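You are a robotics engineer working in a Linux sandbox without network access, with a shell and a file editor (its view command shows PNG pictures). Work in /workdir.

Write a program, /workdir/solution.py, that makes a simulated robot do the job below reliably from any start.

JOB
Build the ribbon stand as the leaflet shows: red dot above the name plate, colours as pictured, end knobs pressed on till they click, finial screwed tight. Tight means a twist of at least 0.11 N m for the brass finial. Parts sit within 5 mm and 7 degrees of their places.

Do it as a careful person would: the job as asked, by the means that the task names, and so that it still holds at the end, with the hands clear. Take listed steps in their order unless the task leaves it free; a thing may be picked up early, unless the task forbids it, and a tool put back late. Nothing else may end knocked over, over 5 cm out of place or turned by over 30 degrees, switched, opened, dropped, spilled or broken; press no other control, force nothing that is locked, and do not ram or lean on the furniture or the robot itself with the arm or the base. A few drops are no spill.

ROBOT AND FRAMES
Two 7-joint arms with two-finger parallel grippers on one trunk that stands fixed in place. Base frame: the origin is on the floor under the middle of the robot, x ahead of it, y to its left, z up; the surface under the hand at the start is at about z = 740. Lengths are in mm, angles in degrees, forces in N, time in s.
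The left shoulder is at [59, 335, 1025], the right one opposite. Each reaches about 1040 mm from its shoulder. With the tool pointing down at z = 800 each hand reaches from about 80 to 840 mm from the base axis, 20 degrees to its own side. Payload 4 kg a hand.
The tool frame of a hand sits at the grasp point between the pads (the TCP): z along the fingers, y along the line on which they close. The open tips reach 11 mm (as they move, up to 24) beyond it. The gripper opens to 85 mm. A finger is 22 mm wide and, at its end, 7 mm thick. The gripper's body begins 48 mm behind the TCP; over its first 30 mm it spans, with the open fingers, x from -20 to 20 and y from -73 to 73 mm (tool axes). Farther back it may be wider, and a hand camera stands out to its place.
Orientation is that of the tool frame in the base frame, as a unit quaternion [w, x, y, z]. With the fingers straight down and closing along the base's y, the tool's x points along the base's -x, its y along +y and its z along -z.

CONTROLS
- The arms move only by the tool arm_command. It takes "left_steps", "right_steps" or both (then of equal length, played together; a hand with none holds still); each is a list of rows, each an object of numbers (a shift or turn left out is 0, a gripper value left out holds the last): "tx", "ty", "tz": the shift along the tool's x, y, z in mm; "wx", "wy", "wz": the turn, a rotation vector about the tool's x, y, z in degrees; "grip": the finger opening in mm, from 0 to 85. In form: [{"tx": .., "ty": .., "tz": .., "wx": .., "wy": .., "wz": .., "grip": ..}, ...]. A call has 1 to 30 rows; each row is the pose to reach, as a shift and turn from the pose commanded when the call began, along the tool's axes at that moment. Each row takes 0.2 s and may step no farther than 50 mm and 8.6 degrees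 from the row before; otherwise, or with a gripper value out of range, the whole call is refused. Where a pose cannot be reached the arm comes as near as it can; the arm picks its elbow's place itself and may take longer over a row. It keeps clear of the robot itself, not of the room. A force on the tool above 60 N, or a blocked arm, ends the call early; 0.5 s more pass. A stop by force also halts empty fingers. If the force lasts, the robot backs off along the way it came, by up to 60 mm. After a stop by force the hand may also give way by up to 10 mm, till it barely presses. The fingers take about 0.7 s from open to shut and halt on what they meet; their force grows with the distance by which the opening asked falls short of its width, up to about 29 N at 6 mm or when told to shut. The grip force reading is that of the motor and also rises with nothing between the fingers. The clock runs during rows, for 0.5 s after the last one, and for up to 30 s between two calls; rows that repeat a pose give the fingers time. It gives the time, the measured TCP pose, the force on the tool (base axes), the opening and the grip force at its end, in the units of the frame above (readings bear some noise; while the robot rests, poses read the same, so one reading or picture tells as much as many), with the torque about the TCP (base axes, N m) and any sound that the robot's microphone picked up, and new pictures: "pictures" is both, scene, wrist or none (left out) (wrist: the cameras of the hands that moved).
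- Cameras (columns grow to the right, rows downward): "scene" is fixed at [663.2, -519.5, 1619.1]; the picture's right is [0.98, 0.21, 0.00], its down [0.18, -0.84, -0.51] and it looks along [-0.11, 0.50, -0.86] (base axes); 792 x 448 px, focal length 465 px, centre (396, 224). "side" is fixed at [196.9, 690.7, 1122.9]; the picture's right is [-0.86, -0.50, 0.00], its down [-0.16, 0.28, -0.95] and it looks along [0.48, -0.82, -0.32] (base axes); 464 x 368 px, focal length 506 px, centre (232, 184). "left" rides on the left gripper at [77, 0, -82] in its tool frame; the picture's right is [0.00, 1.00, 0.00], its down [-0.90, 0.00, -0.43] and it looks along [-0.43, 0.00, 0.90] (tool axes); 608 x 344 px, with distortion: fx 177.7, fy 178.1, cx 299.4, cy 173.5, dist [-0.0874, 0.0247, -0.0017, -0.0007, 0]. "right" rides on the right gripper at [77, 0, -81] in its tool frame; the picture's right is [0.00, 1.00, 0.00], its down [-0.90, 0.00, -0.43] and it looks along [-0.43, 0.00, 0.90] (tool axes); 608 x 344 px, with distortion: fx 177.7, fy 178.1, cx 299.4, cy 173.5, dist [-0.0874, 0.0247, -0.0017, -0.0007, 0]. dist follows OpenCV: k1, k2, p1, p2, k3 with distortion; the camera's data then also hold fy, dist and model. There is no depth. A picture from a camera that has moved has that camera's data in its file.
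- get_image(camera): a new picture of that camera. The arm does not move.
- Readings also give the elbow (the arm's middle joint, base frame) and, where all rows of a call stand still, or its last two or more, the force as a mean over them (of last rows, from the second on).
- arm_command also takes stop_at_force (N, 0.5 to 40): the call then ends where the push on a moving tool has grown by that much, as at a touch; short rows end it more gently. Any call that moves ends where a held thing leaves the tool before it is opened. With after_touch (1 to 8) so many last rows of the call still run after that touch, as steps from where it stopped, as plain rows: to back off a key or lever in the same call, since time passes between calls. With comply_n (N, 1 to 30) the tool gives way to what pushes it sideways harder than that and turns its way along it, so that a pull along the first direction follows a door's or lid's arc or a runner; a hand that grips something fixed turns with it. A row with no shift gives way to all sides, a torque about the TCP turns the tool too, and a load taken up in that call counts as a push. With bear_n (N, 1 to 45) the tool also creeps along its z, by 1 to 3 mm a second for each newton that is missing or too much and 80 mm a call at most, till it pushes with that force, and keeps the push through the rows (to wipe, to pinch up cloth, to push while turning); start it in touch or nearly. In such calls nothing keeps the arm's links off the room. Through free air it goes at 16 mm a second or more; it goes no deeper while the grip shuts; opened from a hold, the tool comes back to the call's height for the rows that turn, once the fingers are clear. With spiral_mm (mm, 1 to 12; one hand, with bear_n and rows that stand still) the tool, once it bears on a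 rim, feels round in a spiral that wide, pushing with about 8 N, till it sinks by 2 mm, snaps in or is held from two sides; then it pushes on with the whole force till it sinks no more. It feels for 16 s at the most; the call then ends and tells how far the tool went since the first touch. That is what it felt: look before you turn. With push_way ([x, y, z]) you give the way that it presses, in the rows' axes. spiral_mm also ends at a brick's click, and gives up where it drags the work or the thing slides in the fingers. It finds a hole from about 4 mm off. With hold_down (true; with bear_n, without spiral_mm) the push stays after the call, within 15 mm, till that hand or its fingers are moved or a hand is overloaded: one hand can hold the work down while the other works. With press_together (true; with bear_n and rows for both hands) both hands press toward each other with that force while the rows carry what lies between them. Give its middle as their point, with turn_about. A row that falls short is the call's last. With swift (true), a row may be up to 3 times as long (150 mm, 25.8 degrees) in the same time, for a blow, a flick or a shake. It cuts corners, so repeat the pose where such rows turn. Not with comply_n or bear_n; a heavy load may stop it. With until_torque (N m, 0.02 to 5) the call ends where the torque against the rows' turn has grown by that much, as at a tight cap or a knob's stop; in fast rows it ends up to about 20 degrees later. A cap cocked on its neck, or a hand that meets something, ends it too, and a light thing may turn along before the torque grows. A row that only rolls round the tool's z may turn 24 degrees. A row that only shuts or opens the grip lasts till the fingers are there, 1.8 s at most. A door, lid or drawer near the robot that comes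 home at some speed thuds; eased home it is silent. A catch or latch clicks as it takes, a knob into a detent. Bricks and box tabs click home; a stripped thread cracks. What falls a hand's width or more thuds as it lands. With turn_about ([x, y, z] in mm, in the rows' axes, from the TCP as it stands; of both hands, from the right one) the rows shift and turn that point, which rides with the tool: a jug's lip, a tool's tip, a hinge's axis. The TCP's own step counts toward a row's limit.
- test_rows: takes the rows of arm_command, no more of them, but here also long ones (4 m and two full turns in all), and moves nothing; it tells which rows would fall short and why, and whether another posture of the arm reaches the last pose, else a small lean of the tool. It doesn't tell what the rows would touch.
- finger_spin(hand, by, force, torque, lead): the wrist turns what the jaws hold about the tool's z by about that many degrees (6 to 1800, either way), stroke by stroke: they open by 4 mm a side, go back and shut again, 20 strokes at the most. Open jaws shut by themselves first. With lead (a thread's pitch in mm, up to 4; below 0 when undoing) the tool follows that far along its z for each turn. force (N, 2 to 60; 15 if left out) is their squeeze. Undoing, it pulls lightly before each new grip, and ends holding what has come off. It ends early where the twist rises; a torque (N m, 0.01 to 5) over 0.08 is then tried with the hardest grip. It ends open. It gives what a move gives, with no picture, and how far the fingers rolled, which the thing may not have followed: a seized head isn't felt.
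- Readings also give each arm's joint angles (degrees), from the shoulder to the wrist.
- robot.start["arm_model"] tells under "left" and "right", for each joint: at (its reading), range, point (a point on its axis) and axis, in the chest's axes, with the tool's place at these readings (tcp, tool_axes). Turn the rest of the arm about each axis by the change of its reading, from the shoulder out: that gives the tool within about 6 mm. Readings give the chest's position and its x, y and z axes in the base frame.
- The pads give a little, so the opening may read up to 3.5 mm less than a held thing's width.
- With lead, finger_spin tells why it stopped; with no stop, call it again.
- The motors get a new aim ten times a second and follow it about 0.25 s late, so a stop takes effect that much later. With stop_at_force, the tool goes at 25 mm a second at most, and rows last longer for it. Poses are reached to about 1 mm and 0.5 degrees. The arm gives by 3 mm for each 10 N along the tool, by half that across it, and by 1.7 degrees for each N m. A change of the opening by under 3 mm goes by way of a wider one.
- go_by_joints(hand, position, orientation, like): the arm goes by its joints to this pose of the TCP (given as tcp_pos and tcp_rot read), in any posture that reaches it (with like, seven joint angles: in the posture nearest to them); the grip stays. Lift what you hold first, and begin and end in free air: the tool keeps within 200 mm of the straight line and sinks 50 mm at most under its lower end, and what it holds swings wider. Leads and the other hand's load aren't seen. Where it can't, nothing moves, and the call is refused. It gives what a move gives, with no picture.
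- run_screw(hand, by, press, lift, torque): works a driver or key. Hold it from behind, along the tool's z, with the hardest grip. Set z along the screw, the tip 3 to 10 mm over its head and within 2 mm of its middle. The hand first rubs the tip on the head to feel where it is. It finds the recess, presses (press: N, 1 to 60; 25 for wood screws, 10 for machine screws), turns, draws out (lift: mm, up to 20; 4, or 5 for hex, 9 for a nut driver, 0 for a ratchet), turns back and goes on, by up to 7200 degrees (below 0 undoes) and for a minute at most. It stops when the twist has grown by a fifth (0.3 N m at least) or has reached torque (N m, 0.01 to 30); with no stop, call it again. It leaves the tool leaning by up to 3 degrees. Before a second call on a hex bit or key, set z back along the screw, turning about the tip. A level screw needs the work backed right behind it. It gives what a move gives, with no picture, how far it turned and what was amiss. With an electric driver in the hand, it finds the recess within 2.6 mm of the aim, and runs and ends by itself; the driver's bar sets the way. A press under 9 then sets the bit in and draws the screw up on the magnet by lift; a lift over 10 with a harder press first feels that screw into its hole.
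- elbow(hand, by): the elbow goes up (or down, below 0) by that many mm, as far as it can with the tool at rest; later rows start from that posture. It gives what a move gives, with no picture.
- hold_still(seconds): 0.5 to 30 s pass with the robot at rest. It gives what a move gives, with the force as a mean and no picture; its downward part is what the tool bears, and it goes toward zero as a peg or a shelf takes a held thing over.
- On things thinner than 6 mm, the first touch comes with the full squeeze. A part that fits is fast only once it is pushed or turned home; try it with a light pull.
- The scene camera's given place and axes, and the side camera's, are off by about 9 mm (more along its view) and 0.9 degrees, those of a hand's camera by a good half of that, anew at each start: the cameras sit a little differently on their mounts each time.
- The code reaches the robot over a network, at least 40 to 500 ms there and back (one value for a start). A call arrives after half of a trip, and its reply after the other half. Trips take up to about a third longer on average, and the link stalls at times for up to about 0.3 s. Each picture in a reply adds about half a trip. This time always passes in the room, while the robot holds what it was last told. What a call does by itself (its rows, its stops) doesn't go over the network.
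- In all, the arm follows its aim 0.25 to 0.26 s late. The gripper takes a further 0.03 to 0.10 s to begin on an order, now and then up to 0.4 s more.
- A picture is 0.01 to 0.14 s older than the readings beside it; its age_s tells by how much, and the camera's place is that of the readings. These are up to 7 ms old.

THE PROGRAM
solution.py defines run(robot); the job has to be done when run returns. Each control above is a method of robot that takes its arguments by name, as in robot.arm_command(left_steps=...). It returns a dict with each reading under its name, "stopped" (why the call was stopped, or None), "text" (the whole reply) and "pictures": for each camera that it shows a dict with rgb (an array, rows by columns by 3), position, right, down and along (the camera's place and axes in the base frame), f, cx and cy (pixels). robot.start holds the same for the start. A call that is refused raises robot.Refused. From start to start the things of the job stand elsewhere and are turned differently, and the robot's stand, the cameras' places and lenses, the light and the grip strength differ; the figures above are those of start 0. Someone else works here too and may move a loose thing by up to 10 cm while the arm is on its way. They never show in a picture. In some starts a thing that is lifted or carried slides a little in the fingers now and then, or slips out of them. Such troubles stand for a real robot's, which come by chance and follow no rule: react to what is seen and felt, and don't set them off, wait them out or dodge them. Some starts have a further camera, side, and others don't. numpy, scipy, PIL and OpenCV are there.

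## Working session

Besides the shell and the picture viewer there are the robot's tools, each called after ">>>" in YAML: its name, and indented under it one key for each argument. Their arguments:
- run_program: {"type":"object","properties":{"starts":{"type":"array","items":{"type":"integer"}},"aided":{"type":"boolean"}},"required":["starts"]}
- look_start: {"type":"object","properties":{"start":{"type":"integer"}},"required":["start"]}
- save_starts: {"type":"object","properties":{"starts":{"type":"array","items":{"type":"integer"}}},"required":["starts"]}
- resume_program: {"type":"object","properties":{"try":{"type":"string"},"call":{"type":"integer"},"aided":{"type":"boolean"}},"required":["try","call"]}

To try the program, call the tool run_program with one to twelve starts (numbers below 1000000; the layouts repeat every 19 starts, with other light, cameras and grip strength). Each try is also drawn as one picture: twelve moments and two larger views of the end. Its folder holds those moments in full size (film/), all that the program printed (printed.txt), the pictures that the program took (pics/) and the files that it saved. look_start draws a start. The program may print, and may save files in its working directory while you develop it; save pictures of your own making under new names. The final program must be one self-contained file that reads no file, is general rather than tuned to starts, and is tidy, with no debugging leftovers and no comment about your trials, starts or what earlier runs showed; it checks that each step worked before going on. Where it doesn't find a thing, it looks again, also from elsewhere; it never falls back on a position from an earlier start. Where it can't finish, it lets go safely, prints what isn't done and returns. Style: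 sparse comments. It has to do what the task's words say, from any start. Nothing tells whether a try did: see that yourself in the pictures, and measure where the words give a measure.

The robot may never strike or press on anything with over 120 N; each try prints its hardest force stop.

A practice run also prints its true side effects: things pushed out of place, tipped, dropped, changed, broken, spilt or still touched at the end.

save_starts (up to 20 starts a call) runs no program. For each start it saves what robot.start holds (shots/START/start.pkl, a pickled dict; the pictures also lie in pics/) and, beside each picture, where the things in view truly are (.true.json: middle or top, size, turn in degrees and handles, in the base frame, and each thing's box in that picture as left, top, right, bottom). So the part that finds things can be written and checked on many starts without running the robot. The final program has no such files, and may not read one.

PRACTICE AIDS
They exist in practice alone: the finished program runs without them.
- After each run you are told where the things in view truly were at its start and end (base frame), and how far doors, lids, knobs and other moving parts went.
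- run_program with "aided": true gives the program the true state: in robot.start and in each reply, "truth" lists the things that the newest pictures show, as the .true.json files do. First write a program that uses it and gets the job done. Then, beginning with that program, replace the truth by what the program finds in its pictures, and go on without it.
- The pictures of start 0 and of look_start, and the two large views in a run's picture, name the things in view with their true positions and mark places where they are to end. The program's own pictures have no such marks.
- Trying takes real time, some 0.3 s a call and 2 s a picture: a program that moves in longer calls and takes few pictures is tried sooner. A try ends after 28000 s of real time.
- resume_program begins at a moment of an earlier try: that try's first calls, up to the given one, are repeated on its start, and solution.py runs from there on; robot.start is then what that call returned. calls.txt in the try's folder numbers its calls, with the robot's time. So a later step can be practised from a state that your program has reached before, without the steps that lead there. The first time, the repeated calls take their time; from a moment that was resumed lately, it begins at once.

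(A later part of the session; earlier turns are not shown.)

```bash
cd /workdir && cat src/c_view.py src/d_find.py
```

```text
# ---------------------------------------------------------------- seeing

# Tints against the table's: logs of red/green, blue/green and green, then their spreads.
TINTS = {"table": ((0, 0, 0), (0.09, 0.08, 0.9)), "iron": ((0.22, 0.02, -0.5), (0.09, 0.09, 0.55)),
         "white": ((0.24, 0, 0.65), (0.1, 0.12, 0.5)), "paper": ((0.24, -0.03, 0.55), (0.1, 0.12, 0.7)),
         "beech": ((0.4, -0.29, 0.35), (0.17, 0.2, 0.8)), "walnut": ((0.54, -0.26, 0), (0.2, 0.18, 1.1)),
         "brass": ((0.45, -0.75, 0.1), (0.2, 0.33, 1.0)), "red": ((1.3, 0.15, -1.1), (0.7, 0.3, 1.2)),
         "gold": ((0.47, -0.65, -0.3), (0.2, 0.45, 1.0)), "blue": ((-0.25, 0.55, -0.6), (0.45, 0.35, 1.0)),
         "pink": ((0.6, 0.15, -0.2), (0.22, 0.15, 0.9))}


def sample(image, pixels):
    flat = np.ascontiguousarray(pixels, np.float32).reshape(-1, 2)
    padded = np.zeros((len(flat) // 512 + 1, 512, 2), np.float32)
    padded.reshape(-1, 2)[:len(flat)] = flat
    values = cv2.remap(image, padded, None, cv2.INTER_LINEAR, borderMode=cv2.BORDER_REPLICATE)
    return values.reshape((-1,) + image.shape[2:])[:len(flat)].reshape(pixels.shape[:-1] + image.shape[2:])


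class Mount:
    """How a camera truly sits, relative to where it is said to sit."""

    def __init__(self):
        self.pose, self.lever, self.ground = Pose(), None, None


class View:
    def __init__(self, picture, mount, blinds=(), tool=None):
        axes = np.array([picture["right"], picture["down"], picture["along"]], float).T
        self.said = Pose(picture["position"], Rotation.from_matrix(axes).as_matrix())
        if tool is not None:
            if mount.lever is None:
                mount.lever = self.said.into(tool.p)
            self.said.p = tool.p - self.said.R @ mount.lever
        self.mount, self.blinds = mount, list(blinds)
        self.focal = vec(picture["f"], picture.get("fy", picture["f"]))
        self.centre = vec(picture["cx"], picture["cy"]) - 0.5
        self.lens = picture.get("dist", np.zeros(5))
        self.rgb = cv2.GaussianBlur(np.asarray(picture["rgb"], np.float32), (0, 0), 0.6)
        self.vivid = 2 * self.rgb - self.rgb.mean(-1, keepdims=True)
        self.size = vec(*self.rgb.shape[1::-1])
        self.tint, self.likenesses = None, {}

    @property
    def pose(self):
        return self.said @ self.mount.pose

    def project(self, points):
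        local = self.pose.into(points)
        depth = np.maximum(local[..., 2], 0.2 * norm(local))
        x, y = local[..., 0] / depth, local[..., 1] / depth
        k1, k2, p1, p2, k3 = self.lens
        r = x * x + y * y
        gain = 1 + r * (k1 + r * (k2 + r * k3))
        bent = np.stack([x * gain + 2 * p1 * x * y + p2 * (r + 2 * x * x),
                         y * gain + 2 * p2 * x * y + p1 * (r + 2 * y * y)], -1)
        return np.where(local[..., 2:] > 5, bent * self.focal + self.centre, -1e3)

    def shows(self, points, others=(), border=4):
        pixels = self.project(points)
        shown = np.all((pixels > border) & (pixels < self.size - 1 - border), -1)
        eye = self.pose.p
        for things, grow in ((self.blinds, 1.5), (others, 0.5)):
            for thing in things:
                shown[shown] = ~thing.hides(eye, points[shown], grow)
        return shown

    def balance(self, points):
        """Takes the commonest tint at these points of the table as the one to compare with."""
        red, green, blue = cv2.split(np.log(self.rgb + 6))
        tint = cv2.merge([red - green, blue - green, green])
        if len(points) > 60 or self.mount.ground is None:
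            found = sample(tint, self.project(points))
            ground = np.median(found, 0)
            for _ in range(6):
                off = norm((found - ground)[:, :2])
                ground = np.median(found[off <= np.median(off)], 0)
            self.mount.ground = ground
        self.tint = tint - self.mount.ground

    def likeness(self, tints):
        """A picture of how much each pixel looks like one of these tints."""
        for name in set(tints) - set(self.likenesses):
            middle, spread = np.float32(TINTS[name])
            self.likenesses[name] = 1 / (1 + norm((self.tint - middle) / spread) ** 4)
        return np.max([self.likenesses[name] for name in tints], 0)

    def edges(self, thing, others=()):
        """A thing's edge points in sight, with their pixels and their normals in the picture."""
        points, tangents = thing.edges(self.pose.p)
        shown = self.shows(points, [other for other in others if other is not thing])
        points, tangents = points[shown], tangents[shown]
        pixels = self.project(points)
        along = unit(self.project(points + 0.2 * tangents) - pixels)
        return points, pixels, along[:, ::-1] * (1, -1)

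    def steps(self, pixels, normals, reach):
        """Offset along each normal to the likeliest step in colour, and that step's strength."""
        offsets = np.arange(-reach - 1, reach + 1.01, 0.5)
        strip = sample(self.vivid, pixels[:, None] + offsets[:, None] * normals[:, None])
        rise = norm(strip[:, 2:] - strip[:, :-2])
        before, here, after = rise[:, :-2], rise[:, 1:-1], rise[:, 2:]
        strength = here / np.sqrt(strip[:, 2:-2].mean(-1) + 20) * ((here >= before) & (here > after))
        merit = np.sqrt(np.minimum(strength, 4)) * np.exp(-0.7 * (offsets[2:-2] / reach) ** 2)
        best = np.arange(len(pixels)), merit.argmax(1)
        bend = np.minimum(before[best] - 2 * here[best] + after[best], -1e-6)
        fraction = np.clip((before[best] - after[best]) / (2 * bend), -0.5, 0.5)
        return offsets[2:-2][best[1]] + 0.5 * fraction, strength[best]


def evidence(thing, views, others):
    """How many of a thing's edge points in sight lie on an edge in the pictures, and how many there are."""
    hits = count = 0
    for view in views:
        points, pixels, normals = view.edges(thing, others)
        if len(points):
            slack = max(1.0, 0.8 * view.focal[0] / norm(thing.middle - view.pose.p))
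            miss, strength = view.steps(pixels, normals, 1.5)
            at = pixels + miss[:, None] * normals
            over, along = (norm(sample(view.vivid, at + v) - sample(view.vivid, at - v))
                           for v in (0.7 * normals, normals[:, ::-1] * (0.7, -0.7)))
            hits += np.sum(np.clip((strength - 0.25) / 0.4, 0, 1) * (abs(miss) < slack) * (along < 0.45 * over))
            count += len(points)
    return hits, count


def agreement(thing, views, others):
    hits, count = evidence(thing, views, others)
    return hits / max(count, 20)


def freedoms(shifts=(), turns=(), mm=30.0, degrees=30.0):
    """Columns of the motions that a fit may use, each as long as is likely."""
    columns = [np.r_[mm * np.asarray(v), 0, 0, 0] for v in shifts]
    columns += [np.r_[0, 0, 0, np.radians(degrees) * np.asarray(v)] for v in turns]
    return np.array(columns).reshape(-1, 6).T


def fit(bodies, views, others=(), reaches=(5, 3, 2, 1.5), mounts=()):
    """Moves bodies, each (things, freedoms), and camera mounts till the edges match the views."""
    slack = freedoms((X, Y, Z), (X, Y, Z), 6, 1.5)
    starts = np.cumsum([0] + [free.shape[1] for _, free in bodies] + [6] * len(mounts))
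    others = list(others) + [t for things, _ in bodies for t in things if t not in others]
    total = np.zeros(starts[-1])
    for reach in reaches:
        slopes, misses, trusts = [], [], []
        for view, (k, (things, free)) in itertools.product(views, enumerate(bodies)):
            points, pixels, normals = map(np.vstack, zip(*[view.edges(t, others) for t in things]))
            if len(points) < 4:
                continue
            miss, strength = view.steps(pixels, normals, reach)
            pull = np.stack([((view.project(points + 0.1 * v) - pixels) * normals).sum(1) / 0.1
                             for v in (X, Y, Z)], 1)
            slope = np.zeros((len(points), len(total)))
            slope[:, starts[k]:starts[k + 1]] = np.hstack([pull, np.cross(points - things[0].middle, pull)]) @ free
            if view.mount in mounts:
                at, camera = starts[len(bodies) + mounts.index(view.mount)], view.pose
                slope[:, at:at + 6] = -np.hstack([pull @ camera.R, np.cross(points - camera.p, pull) @ camera.R]) @ slack
            slopes.append(slope)
            misses.append(miss)
            trusts.append(np.clip((strength - 0.3) / 1.7, 0, 1))
        if not slopes:
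            return
        slope, miss, trust = np.vstack(slopes), np.concatenate(misses), np.concatenate(trusts)
        step = np.zeros(len(total))
        for spread in reach * vec(1, 0.6, 0.4, 0.3, 0.25, 0.25):
            weighed = slope.T * (trust / (1 + ((miss - slope @ step) / spread) ** 2))
            step = np.linalg.solve(weighed @ slope + np.eye(len(total)), weighed @ miss - total)
        total += step
        for k, (things, free) in enumerate(bodies):
            motion, about = free @ step[starts[k]:starts[k + 1]], things[0].middle
            for thing in things:
                thing.pose = thing.pose.turned(turn(np.degrees(motion[3:])), about).shifted(motion[:3])
        for mount, at in zip(mounts, starts[len(bodies):]):
            motion = slack @ step[at:at + 6]
            mount.pose = mount.pose @ Pose(motion[:3], turn(np.degrees(motion[3:])))


def resting(thing):
    """The freedoms of a thing that stands or lies somewhere."""
    if abs(thing.pose.axis[2]) > 0.9:
        return freedoms((X, Y), () if thing.shape.round else (Z,))
    return np.hstack([freedoms((X, Y), (Z,)), freedoms((Z,), (unit(np.cross(Z, thing.pose.axis)),), 1.0, 3)])


def face(thing, views, others):
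    """Of the poses that have nearly the same outline, takes the one whose marks show."""
    options = [thing.at(thing.pose @ twin) for twin in [Pose()] + thing.shape.twins]
    options = [o for o in options if o.pose.axis[2] > -0.9 or o.shape is KNOB]
    others = [other for other in others if other is not thing]
    for option in options:
        fit([([option], resting(option))], views, others, (4, 3, 2, 1.5))
    thing.pose = max(options, key=lambda option: np.dot(evidence(option, views, others), (1, -0.45))).pose


def best_views(thing, views, others, count):
    def worth(view):
        points = thing.pose.out(thing.shape.edges[::9, :3])
        return view.shows(points, [o for o in others if o is not thing]).mean() / norm(thing.middle - view.pose.p)
    return sorted(views, key=worth, reverse=True)[:count]


class Search:
    """Looks for things by laying the views over each other at several heights above the table."""
    CELL, HEIGHTS = 4.0, (5, 13, 27, 90, 170)

    def __init__(self, views, screens=(), low=(160, -860), high=(1140, 860)):
        self.views, self.screens, self.layers = views, list(screens), {}
        self.xs, self.ys = (np.arange(low[k], high[k], self.CELL) for k in (0, 1))
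        self.cells = grid(self.xs, self.ys, [TABLE]).reshape(len(self.xs), -1, 3)

    def lay(self, view, height):
        cells = grid(self.xs[::3], self.ys[::3], [TABLE + height])
        coarse = np.float32(np.c_[view.project(cells), view.shows(cells, self.screens)]).reshape(len(self.xs[::3]), -1, 3)
        fine = cv2.warpAffine(coarse, 3.0 * np.eye(2, 3), (len(self.ys), len(self.xs)))
        return fine[..., :2].copy(), np.float32(fine[..., 2] > 0.999)

    def layer(self, height, tints):
        if height not in self.layers:
            self.layers[height] = [self.lay(view, height) for view in self.views]
        total, weight = 0, 0.5
        for view, (pixels, shown) in zip(self.views, self.layers[height]):
            total = total + shown * cv2.remap(view.likeness(tints), pixels, None, cv2.INTER_LINEAR)
            weight = weight + shown
        return total / weight

    def table(self):
        patches, count = ndimage.label(ndimage.binary_opening(self.layer(0, ["table"]) > 0.35, iterations=2))
        if not count:
            raise Trouble("the table is not to be seen")
        top = patches == 1 + np.bincount(patches.ravel())[1:].argmax()
        return Table(*cv2.minAreaRect(np.float32(self.cells[top][:, :2])))

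    def response(self, thing, layers):
        """How well each cell, taken as the thing's place, has its tint inside and another around."""
        span = self.CELL * np.arange(-np.ceil((thing.bulk + 16) / self.CELL), 1)
        span = np.r_[span, -span[-2::-1]]
        cuts = {h: (thing.distance(grid(span, span, [TABLE + h])) < 0).reshape(len(span), -1) for h in layers}
        away = self.CELL * ndimage.distance_transform_edt(~np.any(list(cuts.values()), 0))
        around = (away > 6) & (away < 18)
        total = sum(cv2.filter2D(layers[h], -1, np.float32(cut - around * cut.sum() / around.sum()))
                    for h, cut in cuts.items() if cut.any())
        return total / np.sum(list(cuts.values()))

    def seeds(self, shape, rests, allowed, count):
        """The likeliest poses of a shape, each with how well its tint matches."""
        yaws = range(-140, -39, 4) if shape is LEAFLET else range(0, 180, 12)
        poses = [Pose(R=turn(yaw * Z)) @ rest for rest in rests
                 for yaw in ([0] if shape.round and rest.axis[2] > 0.9 else yaws)]
        if shape is LEAFLET:
            layers = {5: 1 - self.layer(5, ["table"])}
        else:
            layers = {h: self.layer(h, shape.tints) for h in self.HEIGHTS if h < max(shape.length, 28)}
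        responses = np.array([self.response(Thing(shape, pose), layers) for pose in poses])
        best = responses.max(0)
        peaks = np.argwhere((best == ndimage.maximum_filter(best, 7)) & (best > 0.08) & allowed)
        peaks = sorted(map(tuple, peaks), key=lambda cell: -best[cell])[:count]
        return [(best[i, j], Thing(shape, poses[responses[:, i, j].argmax()].shifted(self.cells[i, j] * (1, 1, 0))))
                for i, j in peaks]


class Table:
    def __init__(self, middle, size, yaw):
        if abs(wrap(yaw, 180)) > 45:
            size = size[::-1]
        self.pose, self.half = Pose((*middle, TABLE), turn(wrap(yaw, 90) * Z)), vec(*size) / 2

    @property
    def bounds(self):
        reach = np.abs(self.pose.R[:2, :2]) @ self.half + 30
        return self.pose.p[:2] - reach, self.pose.p[:2] + reach

    def inside(self, points):
        """How far within the table's edge the points are."""
        return (self.half - np.abs(self.pose.into(points)[..., :2])).min(-1)

    def room(self, points):
        """How far the points are from what stands behind and beside the table."""
        local = self.pose.into(points)
        return np.minimum(self.half[0] - local[..., 0], self.half[1] - np.abs(local[..., 1]))

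    def spots(self, step, margin):
        xs, ys = (np.arange(margin - half, half - margin, step) for half in self.half)
        return self.pose.out(grid(xs, ys, [0]))


class Scene:
    """Where everything is."""
    KIT = ((LEAFLET, 1), (HOLDER, 1), (POST, 1), (FOOT, 1), (SPOOL, 4), (KNOB, 4), (FINIAL, 1))

    def __init__(self):
        self.table, self.things = Table((520, 0), (280, 1040), 0), []

    def all(self, shape):
        return [thing for thing in self.things if thing.shape is shape]

    def one(self, shape):
        return self.all(shape)[0]

    def besides(self, *things):
        return [thing for thing in self.things if thing not in things]

    def balance(self, view):
        spots = self.table.spots(20, 20)
        view.balance(spots[view.shows(spots, self.things)])

    def find(self, search, shape, rests, others, count=1):
        """Up to count things of a shape that are none of the others, the surest first."""
        allowed = self.table.inside(search.cells) > min(0.6 * shape.radius, 80)
        for other in others:
            if other.shape not in (FOOT, HOLDER):
                near = norm(search.cells - other.middle) < other.bulk + 20
                allowed[near] &= other.distance(search.cells[near] + 5 * Z) > 3
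        rated = []
        for tint, seed in search.seeds(shape, rests, allowed, 2 * count + 1):
            views = best_views(seed, search.views, others, 5)
            for yaw in {POST: (0, 45, 90, 135), FOOT: (0, 180)}.get(shape, [0]) if seed.upright else [0]:
                thing = seed.at(seed.pose @ Pose(R=turn(yaw * Z)))
                fit([([thing], resting(thing))], views, others, (5, 3, 2, 1.5) if shape.round else (8, 5, 3, 2, 1.5))
                rated.append((agreement(thing, views, others), tint, thing))
        found = []
        for edges, tint, thing in sorted(rated, key=lambda r: -r[0] * r[1]):
            if edges > 0.42 and all(f.distance(thing.middle) > 5 for f in found) and len(found) < count:
                face(thing, best_views(thing, search.views, others, 8), others)
                found.append(thing)
        return found

    def take_stock(self, views):
        """Finds the whole kit, and from it how the hands' cameras sit."""
        mounts = list({view.mount: None for view in views})
        search = Search(views)
        on_table = search.table().inside(search.cells) > 10
        marks = [thing for shape, count in ((KNOB, 4), (SPOOL, 3), (HOLDER, 1), (FOOT, 1))
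                 for _, thing in search.seeds(shape, shape.rests[:1], on_table, count)]
        fit([([thing], resting(thing)) for thing in marks], views, (), (7, 5, 3, 2), mounts)
        search = Search(views)
        self.table, self.things = search.table(), []
        for shape, count in self.KIT:
            found = self.find(search, shape, shape.rests[:1], self.things, count)
            if len(found) < count:
                raise Trouble(f"a {shape.name} is not to be seen")
            self.things += found
            if shape in (LEAFLET, POST):
                search = Search(views, self.things, *self.table.bounds)
            if shape is HOLDER:
                self.things += [Thing(ARM, found[0].pose @ Pose(p)) for p in grid((-35, 35), (-35, 35), [8])]
        marks = [thing for thing in self.things if thing.shape in (SPOOL, KNOB, HOLDER, POST)]
        fit([([thing], resting(thing)) for thing in marks], views, self.things, (2, 1.5, 1.5), mounts)
        for thing in self.besides(*marks):
            fit([([thing], resting(thing))], views, self.things, (2, 1.5))
        self.name_colours(views)

    def ribbon(self, spool, views):
        """How much a spool's ribbon looks like each of the leaflet's colours."""
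        points = spool.pose.out(np.vstack([ring((0, 0, z), 25.8)[:, :3] for z in (8, 15, 22)]))
        total = np.full(len(PEGS), 1e-3)
        for view in views:
            pixels = view.project(points[view.shows(points, self.things)])
            total += [np.sum(sample(view.likeness([colour]), pixels) ** 2) for colour, _, _ in PEGS]
        return total / total.sum()

    def name_colours(self, views):
        looks = {spool: self.ribbon(spool, views) for spool in self.all(SPOOL)}
        order = max(itertools.permutations(looks), key=lambda spools: sum(looks[s][k] for k, s in enumerate(spools)))
        for spool, (colour, _, _) in zip(order, PEGS):
            spool.colour = colour

    def clearance(self, balls, ignoring=()):
        """Each ball's distance from the things and the walls."""
        points, radii = balls[:, :3], balls[:, 3]
        gaps = np.minimum(self.table.room(points) - radii, 60) if self.things else np.full(len(balls), 60.0)
        for thing in self.besides(*ignoring):
            near = norm(points - thing.middle) < thing.bulk + radii + gaps
            if near.any():
                gaps[near] = np.minimum(gaps[near], thing.distance(points[near]) - radii[near])
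        return gaps
```

```bash
cd /workdir && cat src/e_arm.py src/f_plan.py
```

```text
# ---------------------------------------------------------------- the arms

SHOULDER_JOINT, UPPER_ARM, FOREARM, WRIST = vec(60, 330, 1025), 420.8, 314.3, 309.4
JOINT_MIDDLE, JOINT_SPAN = vec(0, 0, 0, 77, 0, 62, 0), vec(160, 115, 160, 62, 160, 49, 162)
ELBOW_OUT = 12.0
CAMERA = vec(77, 0, -82)


def about_z_y(first, second):
    return turn(first * Z) @ turn(second * Y)


def bearing(v):
    return heading(v), np.degrees(np.arctan2(np.hypot(v[0], v[1]), v[2]))


def paced(poses, mm, degrees, eased=True):
    """Poses along a path, at most so far apart."""
    spans = [max(1e-6, *np.divide(a.apart(b), (mm, degrees))) for a, b in zip(poses, poses[1:])]
    marks = np.cumsum([0] + spans)
    counts = np.arange(1, np.ceil(marks[-1]) + (3 if eased else 1))
    speeds = np.minimum(np.minimum(counts, counts[::-1]), 3 if eased else 1)
    places = np.interp(np.cumsum(speeds) / speeds.sum() * marks[-1], marks, np.arange(len(poses)))
    legs = np.minimum(places.astype(int), len(spans) - 1)
    return [poses[k].toward(poses[k + 1], place - k) for k, place in zip(legs, places)]


class Hand:
    def __init__(self, robot, readings, name):
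        self.robot, self.readings, self.name = robot, readings, name
        self.side = 1 if name == "left" else -1
        self.mirror = np.diag([1.0, self.side, 1.0])
        self.mount, self.other = Mount(), None
        self.aim, self.load, self.hold, self.width = self.pose, None, None, 0.0
        self.sounds = ""

    @property
    def pose(self):
        w, x, y, z = self.readings[f"{self.name}_tcp_rot"]
        return Pose(self.readings[f"{self.name}_tcp_pos"], Rotation.from_quat([x, y, z, w]).as_matrix())

    @property
    def opening(self):
        return min(float(self.readings[f"{self.name}_grip_width"]), 85.0)

    @property
    def force(self):
        return vec(*self.readings[f"{self.name}_contact_force"])

    def station(self, x, y, z, yaw, tilt):
        return Pose((x, self.side * y, z), leaning(self.side * yaw, tilt))

    def elbow(self, pose):
        """Where the elbow is kept for a pose of the tool: high and a little outward."""
        reach = self.mirror @ (pose.p - WRIST * pose.axis) - SHOULDER_JOINT
        length, way = norm(reach), unit(reach)
        along = min((UPPER_ARM ** 2 - FOREARM ** 2 + length ** 2) / (2 * length), UPPER_ARM)
        up = unit(across(Z, way))
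        aside = np.sqrt(UPPER_ARM ** 2 - along ** 2) * (cos(ELBOW_OUT) * up + sin(ELBOW_OUT) * cross(up, way))
        return self.mirror @ (SHOULDER_JOINT + along * way + aside)

    def joints(self, pose):
        elbow = self.elbow(pose)
        q1, q2 = bearing(self.mirror @ elbow - SHOULDER_JOINT)
        axes = about_z_y(q1, q2)
        q3, q4 = bearing(self.mirror @ (pose.p - WRIST * pose.axis - elbow) @ axes)
        rest = (axes @ about_z_y(q3, q4)).T @ self.mirror @ pose.R @ self.mirror
        return vec(-q1, q2, q3, q4, *bearing(rest[:, 2]), -heading(rest[2]))

    def axes(self, q):
        R = about_z_y(-q[0], q[1]) @ about_z_y(*q[2:4]) @ about_z_y(*q[4:6]) @ turn((q[6] + 180) * Z)
        return self.mirror @ R @ self.mirror

    def strain(self, pose):
        """0 with all joints in the middle of their ranges, 1 with one of them near its end."""
        return np.max(np.abs(self.joints(pose) - JOINT_MIDDLE) / JOINT_SPAN)

    def balls(self, pose=None, opening=None):
        pose = pose or self.pose
        local = hand_balls(round(opening or self.opening))
        forearm = np.linspace(pose.p - WRIST * pose.axis, self.elbow(pose), 5)[1:]
        return np.vstack([np.c_[pose.out(local[:, :3]), local[:, 3]], np.c_[forearm, np.full(4, 55.0)]])

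    def call(self, control, **arguments):
        try:
            reply = getattr(self.robot, control)(**arguments)
        except self.robot.Refused as refusal:
            raise Trouble(f"the {self.name} arm cannot do that: {refusal}") from None
        self.readings.update(reply)
        self.sounds += " ".join(row for row in reply["text"].splitlines() if "heard" in row)
        return reply

    def act(self, aim, control, **arguments):
        """Makes a move that should end at the aim; tells why it stopped, if it did."""
        stopped = self.call(control, **arguments)["stopped"]
        astray = stopped or max(aim.apart(self.pose)) > 2
        self.aim = self.pose if astray else aim.toward(self.pose, 0.5)
        if self.load:
            self.load.pose = self.pose @ self.hold
            if self.opening < 0.4 * self.width:
                load, self.load = self.load, None
                raise Lost(load, "slipped out of the fingers")
        return stopped

    def follow(self, poses, **options):
        for first in range(0, len(poses), 30):
            batch = poses[first:first + 30]
            steps = [self.aim.inverse() @ pose for pose in batch]
            rows = [dict(zip(("tx", "ty", "tz", "wx", "wy", "wz"), map(float, [*step.p, *turn_of(step.R)])))
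                    for step in steps]
            stopped = self.act(batch[-1], "arm_command", **{f"{self.name}_steps": rows}, **options)
            if stopped:
                return stopped
        return None

    def move(self, *poses, mm=40):
        stopped = self.follow(paced([self.aim, *poses], mm, 7))
        if stopped or max(self.pose.apart(poses[-1])) > 10:
            raise Trouble(f"the {self.name} hand did not get through ({stopped or 'out of reach'})")

    def shift(self, by, mm=15):
        self.move(self.aim.shifted(by), mm=mm)

    def feel(self, *poses, force, mm=2.0):
        """Goes on slowly till it meets with that force; tells whether it did."""
        return bool(self.follow(paced([self.aim, *poses], mm, 2, False), stop_at_force=force))

    def grip(self, opening):
        self.act(self.aim, "arm_command", **{f"{self.name}_steps": [{"grip": float(opening)}, {}]})

    def let_go(self, opening):
        self.load = None
        self.grip(min(opening, 85))

    def go_by_joints(self, pose):
        x, y, z, w = map(float, Rotation.from_matrix(pose.R).as_quat())
        self.act(pose, "go_by_joints", hand=self.name, position=pose.p.tolist(), orientation=[w, x, y, z],
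                 like=self.joints(pose).tolist())

    def look(self):
        picture = self.call("get_image", camera=self.name)["pictures"][self.name]
        body = Thing(Shape("wrist", [Cone(-370, -70, 48), Box((30, 97), (-45, 45), (-168, -80))], radius=380),
                     self.other.pose)
        blinds = [gripper(hand.pose, hand.opening) for hand in (self, self.other)] + [body]
        return View(picture, self.mount, blinds, self.pose)


# ---------------------------------------------------------------- planning

class Grip:
    """The pads on either side of a part's axis, tilted from it, with their tips no lower on the part than low."""

    def __init__(self, width, low, tilt, depth=10.4, sides=None):
        self.width, self.opening, self.sides = width, min(width + 24, 85), sides
        height = low + 11 * abs(sin(tilt)) + depth * cos(tilt)
        self.tool = Pose(height * Z, leaning(0, tilt)) @ Pose((depth - tip_reach(width)) * Z)

    def tools(self, pose):
        return [pose @ Pose(R=turn(side * Z)) @ self.tool for side in self.sides or range(0, 360, 15)]


FLAT = (-45, -60, -75, -90, 75, 60)
GRIPS = {
    FOOT: [Grip(width, 15.5, tilt, sides=sides) for tilt in (0, 15, -15, 30)
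           for width, sides in ((43, (0, 180)), (55, (90, 270)))],
    POST: [Grip(width, 160 - abs(tilt) / 2, tilt, 10.4 if abs(tilt) < 45 else 5, sides)
           for tilt in (0, 20, -20, 35, -35, -50, -65, 65) for width, sides in ((28, (0, 180)), (40, (90, 270)))],
    FINIAL: [Grip(29, 7, tilt) for tilt in (0, 15, 30, -30, 45)] + [Grip(29, 9, tilt, 6) for tilt in FLAT],
    ARM: [Grip(15, 36, tilt) for tilt in (30, 40, 20, 50, -30, 60, -45, -60)]
    + [Grip(15, 39, tilt, (5.8 - 11 * cos(tilt)) / abs(sin(tilt))) for tilt in FLAT],
    SPOOL: [Grip(56, 3, tilt) for tilt in (30, 40, 20, 50, -30, 0, -15, *FLAT)],
    KNOB: [Grip(28, 2, tilt) for tilt in (30, 40, 20, 50, -30, 0, -15)] + [Grip(28, 1, tilt, 6) for tilt in FLAT]
    + [Grip(28, 7, tilt, 5) for tilt in (-135, -150, 180)],
}


class Move:
    """One hand's way to take a part from where it is to a goal."""

    def __init__(self, hand, grip, part, start, pick, put, goal):
        self.hand, self.grip, self.part, self.start = hand, grip, part, start
        self.pick, self.put, self.goal = pick, put, goal


class Planner:
    HOVER = 65.0

    def __init__(self, scene, hands):
        self.scene, self.hands = scene, hands

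    def cost(self, hand, poses, opening, ignoring=()):
        """Low where a hand takes these poses with ease and with room to spare, infinite where it cannot."""
        strain = 0
        for pose in poses:
            strain = max(strain, hand.strain(pose))
            if strain > 1:
                return np.inf
        balls = np.vstack([hand.balls(pose, opening) for pose in poses])
        if (balls[:, 2] - balls[:, 3]).min() < TABLE + 1:
            return np.inf
        gap = self.scene.clearance(balls, ignoring).min()
        return np.inf if gap < 1.5 else strain ** 4 + 3 * max(1 - gap / 25, 0) ** 2

    def visit_costs(self, hand, grip, part, pose, way, hosts=()):
        """The cost of each tool pose of a grip, reached against the way out."""
        return np.array([self.cost(hand, [tool.shifted(d * way) for d in (0, 25, self.HOVER)], grip.opening,
                                   (part, *hosts)) + 4 * (1 + tool.axis[2]) * (way[2] < 0.5) - 2 * (way[2] < 0.5)
                         for tool in grip.tools(pose)])

    def carry(self, part, start, goal, way=Z, hosts=()):
        """The best move of a part from a start to a goal that is left along the way, or None."""
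        starts = [start]
        if part.shape is SPOOL and abs(start.axis[2]) < 0.9:
            starts.append(start.turned(turn(180 * start.R[:, 0]), part.at(start).middle))
        best, least = None, np.inf
        for rank, grip in enumerate(GRIPS[part.shape]):
            for hand, pose in itertools.product(self.hands, starts):
                puts = self.visit_costs(hand, grip, part, goal, way, hosts)
                if puts.min() == np.inf:
                    continue
                picks = self.visit_costs(hand, grip, part, pose, Z)
                i, j = [(picks + puts).argmin()] * 2 if grip.sides else (picks.argmin(), puts.argmin())
                if picks[i] + puts[j] + 0.5 * rank < least:
                    least = picks[i] + puts[j] + 0.5 * rank
                    best = Move(hand, grip, part, pose, grip.tools(pose)[i], grip.tools(goal)[j], goal)
            if least < 3.5 + 0.7 * rank:
                break
        return best

    def free_spots(self, part, near):
        """Places on the table with room for a part, well apart, the handiest first."""
        spots = self.scene.table.spots(20, 70)
        gaps = self.scene.clearance(np.c_[spots + 8 * Z, np.full(len(spots), part.shape.radius)], [part])
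        rating = norm(spots[:, :2] - near[:2]) - 3 * gaps
        chosen = []
        for k in np.argsort(rating):
            if gaps[k] > 20 and all(norm(spots[k] - spot) > 55 for spot in chosen):
                chosen.append(spots[k])
                if len(chosen) == 6:
                    break
        return [spot * (1, 1, 0) for spot in chosen]

    def stopovers(self, part, near):
        """Poses in which to set a part down: upright for choice, else lying."""
        spots = self.free_spots(part, near)
        poses = [Pose(spot, turn(yaw * Z)) @ part.shape.rests[0] for spot in spots
                 for yaw in ([0] if part.shape.round else range(0, 360, 90))]
        if part.shape.round:
            poses += [Pose(spot, turn(yaw * Z)) @ part.shape.rests[1] for spot in spots[:2] for yaw in (115, -115)]
        return [pose for pose in poses if self.scene.clearance(part.at(pose).balls, [part]).min() > 10]

    def relay(self, part, goal, hosts):
        """A move to a place on the table from which the part can go to its goal, or at least nearer to it."""
        fallback = None
        for pose in self.stopovers(part, vec(450, 0, 0) + 100 * goal.axis):
            move = self.carry(part, part.pose, pose)
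            if move and self.carry(part, pose, goal, goal.axis, hosts):
                return move
            fallback = fallback or move
        return fallback

    def site(self):
        """Where the foot should stand so that each hand has one side of the post before it."""
        foot = self.scene.one(FOOT)
        options = [(-60, foot.pose)] + [(0, Pose(foot.pose.p + shift, turn((yaw + more) * Z)))
                                        for shift in grid(*[np.arange(-120, 121, 20)] * 2, [0])
                                        for yaw in [np.copysign(90, heading(foot.pose.R[:, 0]))] for more in (0, -12, 12)]
        rated = []
        for rating, pose in options:
            balls, skew = foot.at(pose).balls, abs(wrap(heading(pose.R[:, 0]) - 90, 180))
            gap = self.scene.clearance(balls, [foot]).min()
            covers = any(foot.at(pose).distance(other.pose.p + Z) < 0 for other in self.scene.besides(foot))
            if gap > 10 and skew < 16 and not covers and self.scene.table.inside(balls[:, :3]).min() > 30:
                off = norm(np.maximum(np.abs(pose.p[:2] - (540, 20)) - 50, 0))
                rated.append((rating + 0.3 * norm(pose.p - foot.pose.p) + off + 2 * skew - 2 * min(gap, 40), pose))
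        return [pose for _, pose in sorted(rated, key=lambda option: option[0])[:8]]

    def vantage(self, hand, target, ways, busy=None):
        """A pose from which a hand's camera sees the target from one of these offsets, or None."""
        busy = hand.other.balls() if busy is None else busy
        best, least = None, np.inf
        for rank, way in enumerate(ways):
            for sight in ((-0.2, 0, 1), (-0.25, 0.65, 0.9), (-0.25, -0.65, 0.9)):
                facing = swing(unit(vec(*sight)), -unit(way))
                for roll in range(0, 360, 20):
                    R = turn(roll * unit(way)) @ facing
                    pose = Pose(target + way - R @ CAMERA, R)
                    cost = self.cost(hand, [pose], 85) + 1 + R[2, 2] + 0.2 * rank if R[2, 2] < -0.4 else np.inf
                    if cost < least and self.gaps(hand, pose, busy, 85).min() > 28:
                        best, least = pose, cost
            if least < 0.7 + 0.3 * rank:
                break
        return best

    def gaps(self, hand, pose, busy, opening=None):
        """The room round each ball of a hand and its load."""
        balls = hand.balls(pose, opening)
        if hand.load:
            balls = np.vstack([balls, hand.load.at(pose @ hand.hold).balls])
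        apart = (norm(balls[:, None, :3] - busy[:, :3]) - busy[:, 3]).min(1) - 15
        return np.minimum(self.scene.clearance(balls, [hand.load]), np.minimum(apart, balls[:, 2] - TABLE) - balls[:, 3])

    def route(self, hand, goal):
        """A low path to the goal that keeps clear of everything: up, across and down."""
        start, busy = hand.aim, hand.other.balls()
        ends = [(pose, self.gaps(hand, pose, busy) - 3) for pose in (start, goal)]

        def clear(pose, room):
            needed = np.min([gaps + 0.05 * norm(pose.p - end.p) for end, gaps in ends], 0)
            return hand.strain(pose) < 1.08 and np.all(self.gaps(hand, pose, busy) > np.minimum(needed, room))

        def raised(pose, height, back):
            rise = max(height - pose.p[2], 0)
            return pose.shifted(rise * Z - back * min(rise, 120) * across(pose.axis, Z))

        heights = np.arange(min(start.p[2], goal.p[2], TABLE + 440), TABLE + 520, 45)
        for room, back, height in itertools.product((30, 12), (0, 1), heights):
            first, last = raised(start, height, back), raised(goal, height, back)
            qs = np.linspace(hand.joints(first), hand.joints(last), 13)
            path = [Pose(p, hand.axes(q)) for p, q in zip(np.linspace(first.p, last.p, 13), qs)] + [goal]
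            if all(clear(pose, room) for pose in path[::2]) \
                    and all(clear(pose, room) for pose in paced([start, *path], 18, 6, False)):
                return path
        raise Trouble(f"the {hand.name} hand has no clear way")
```

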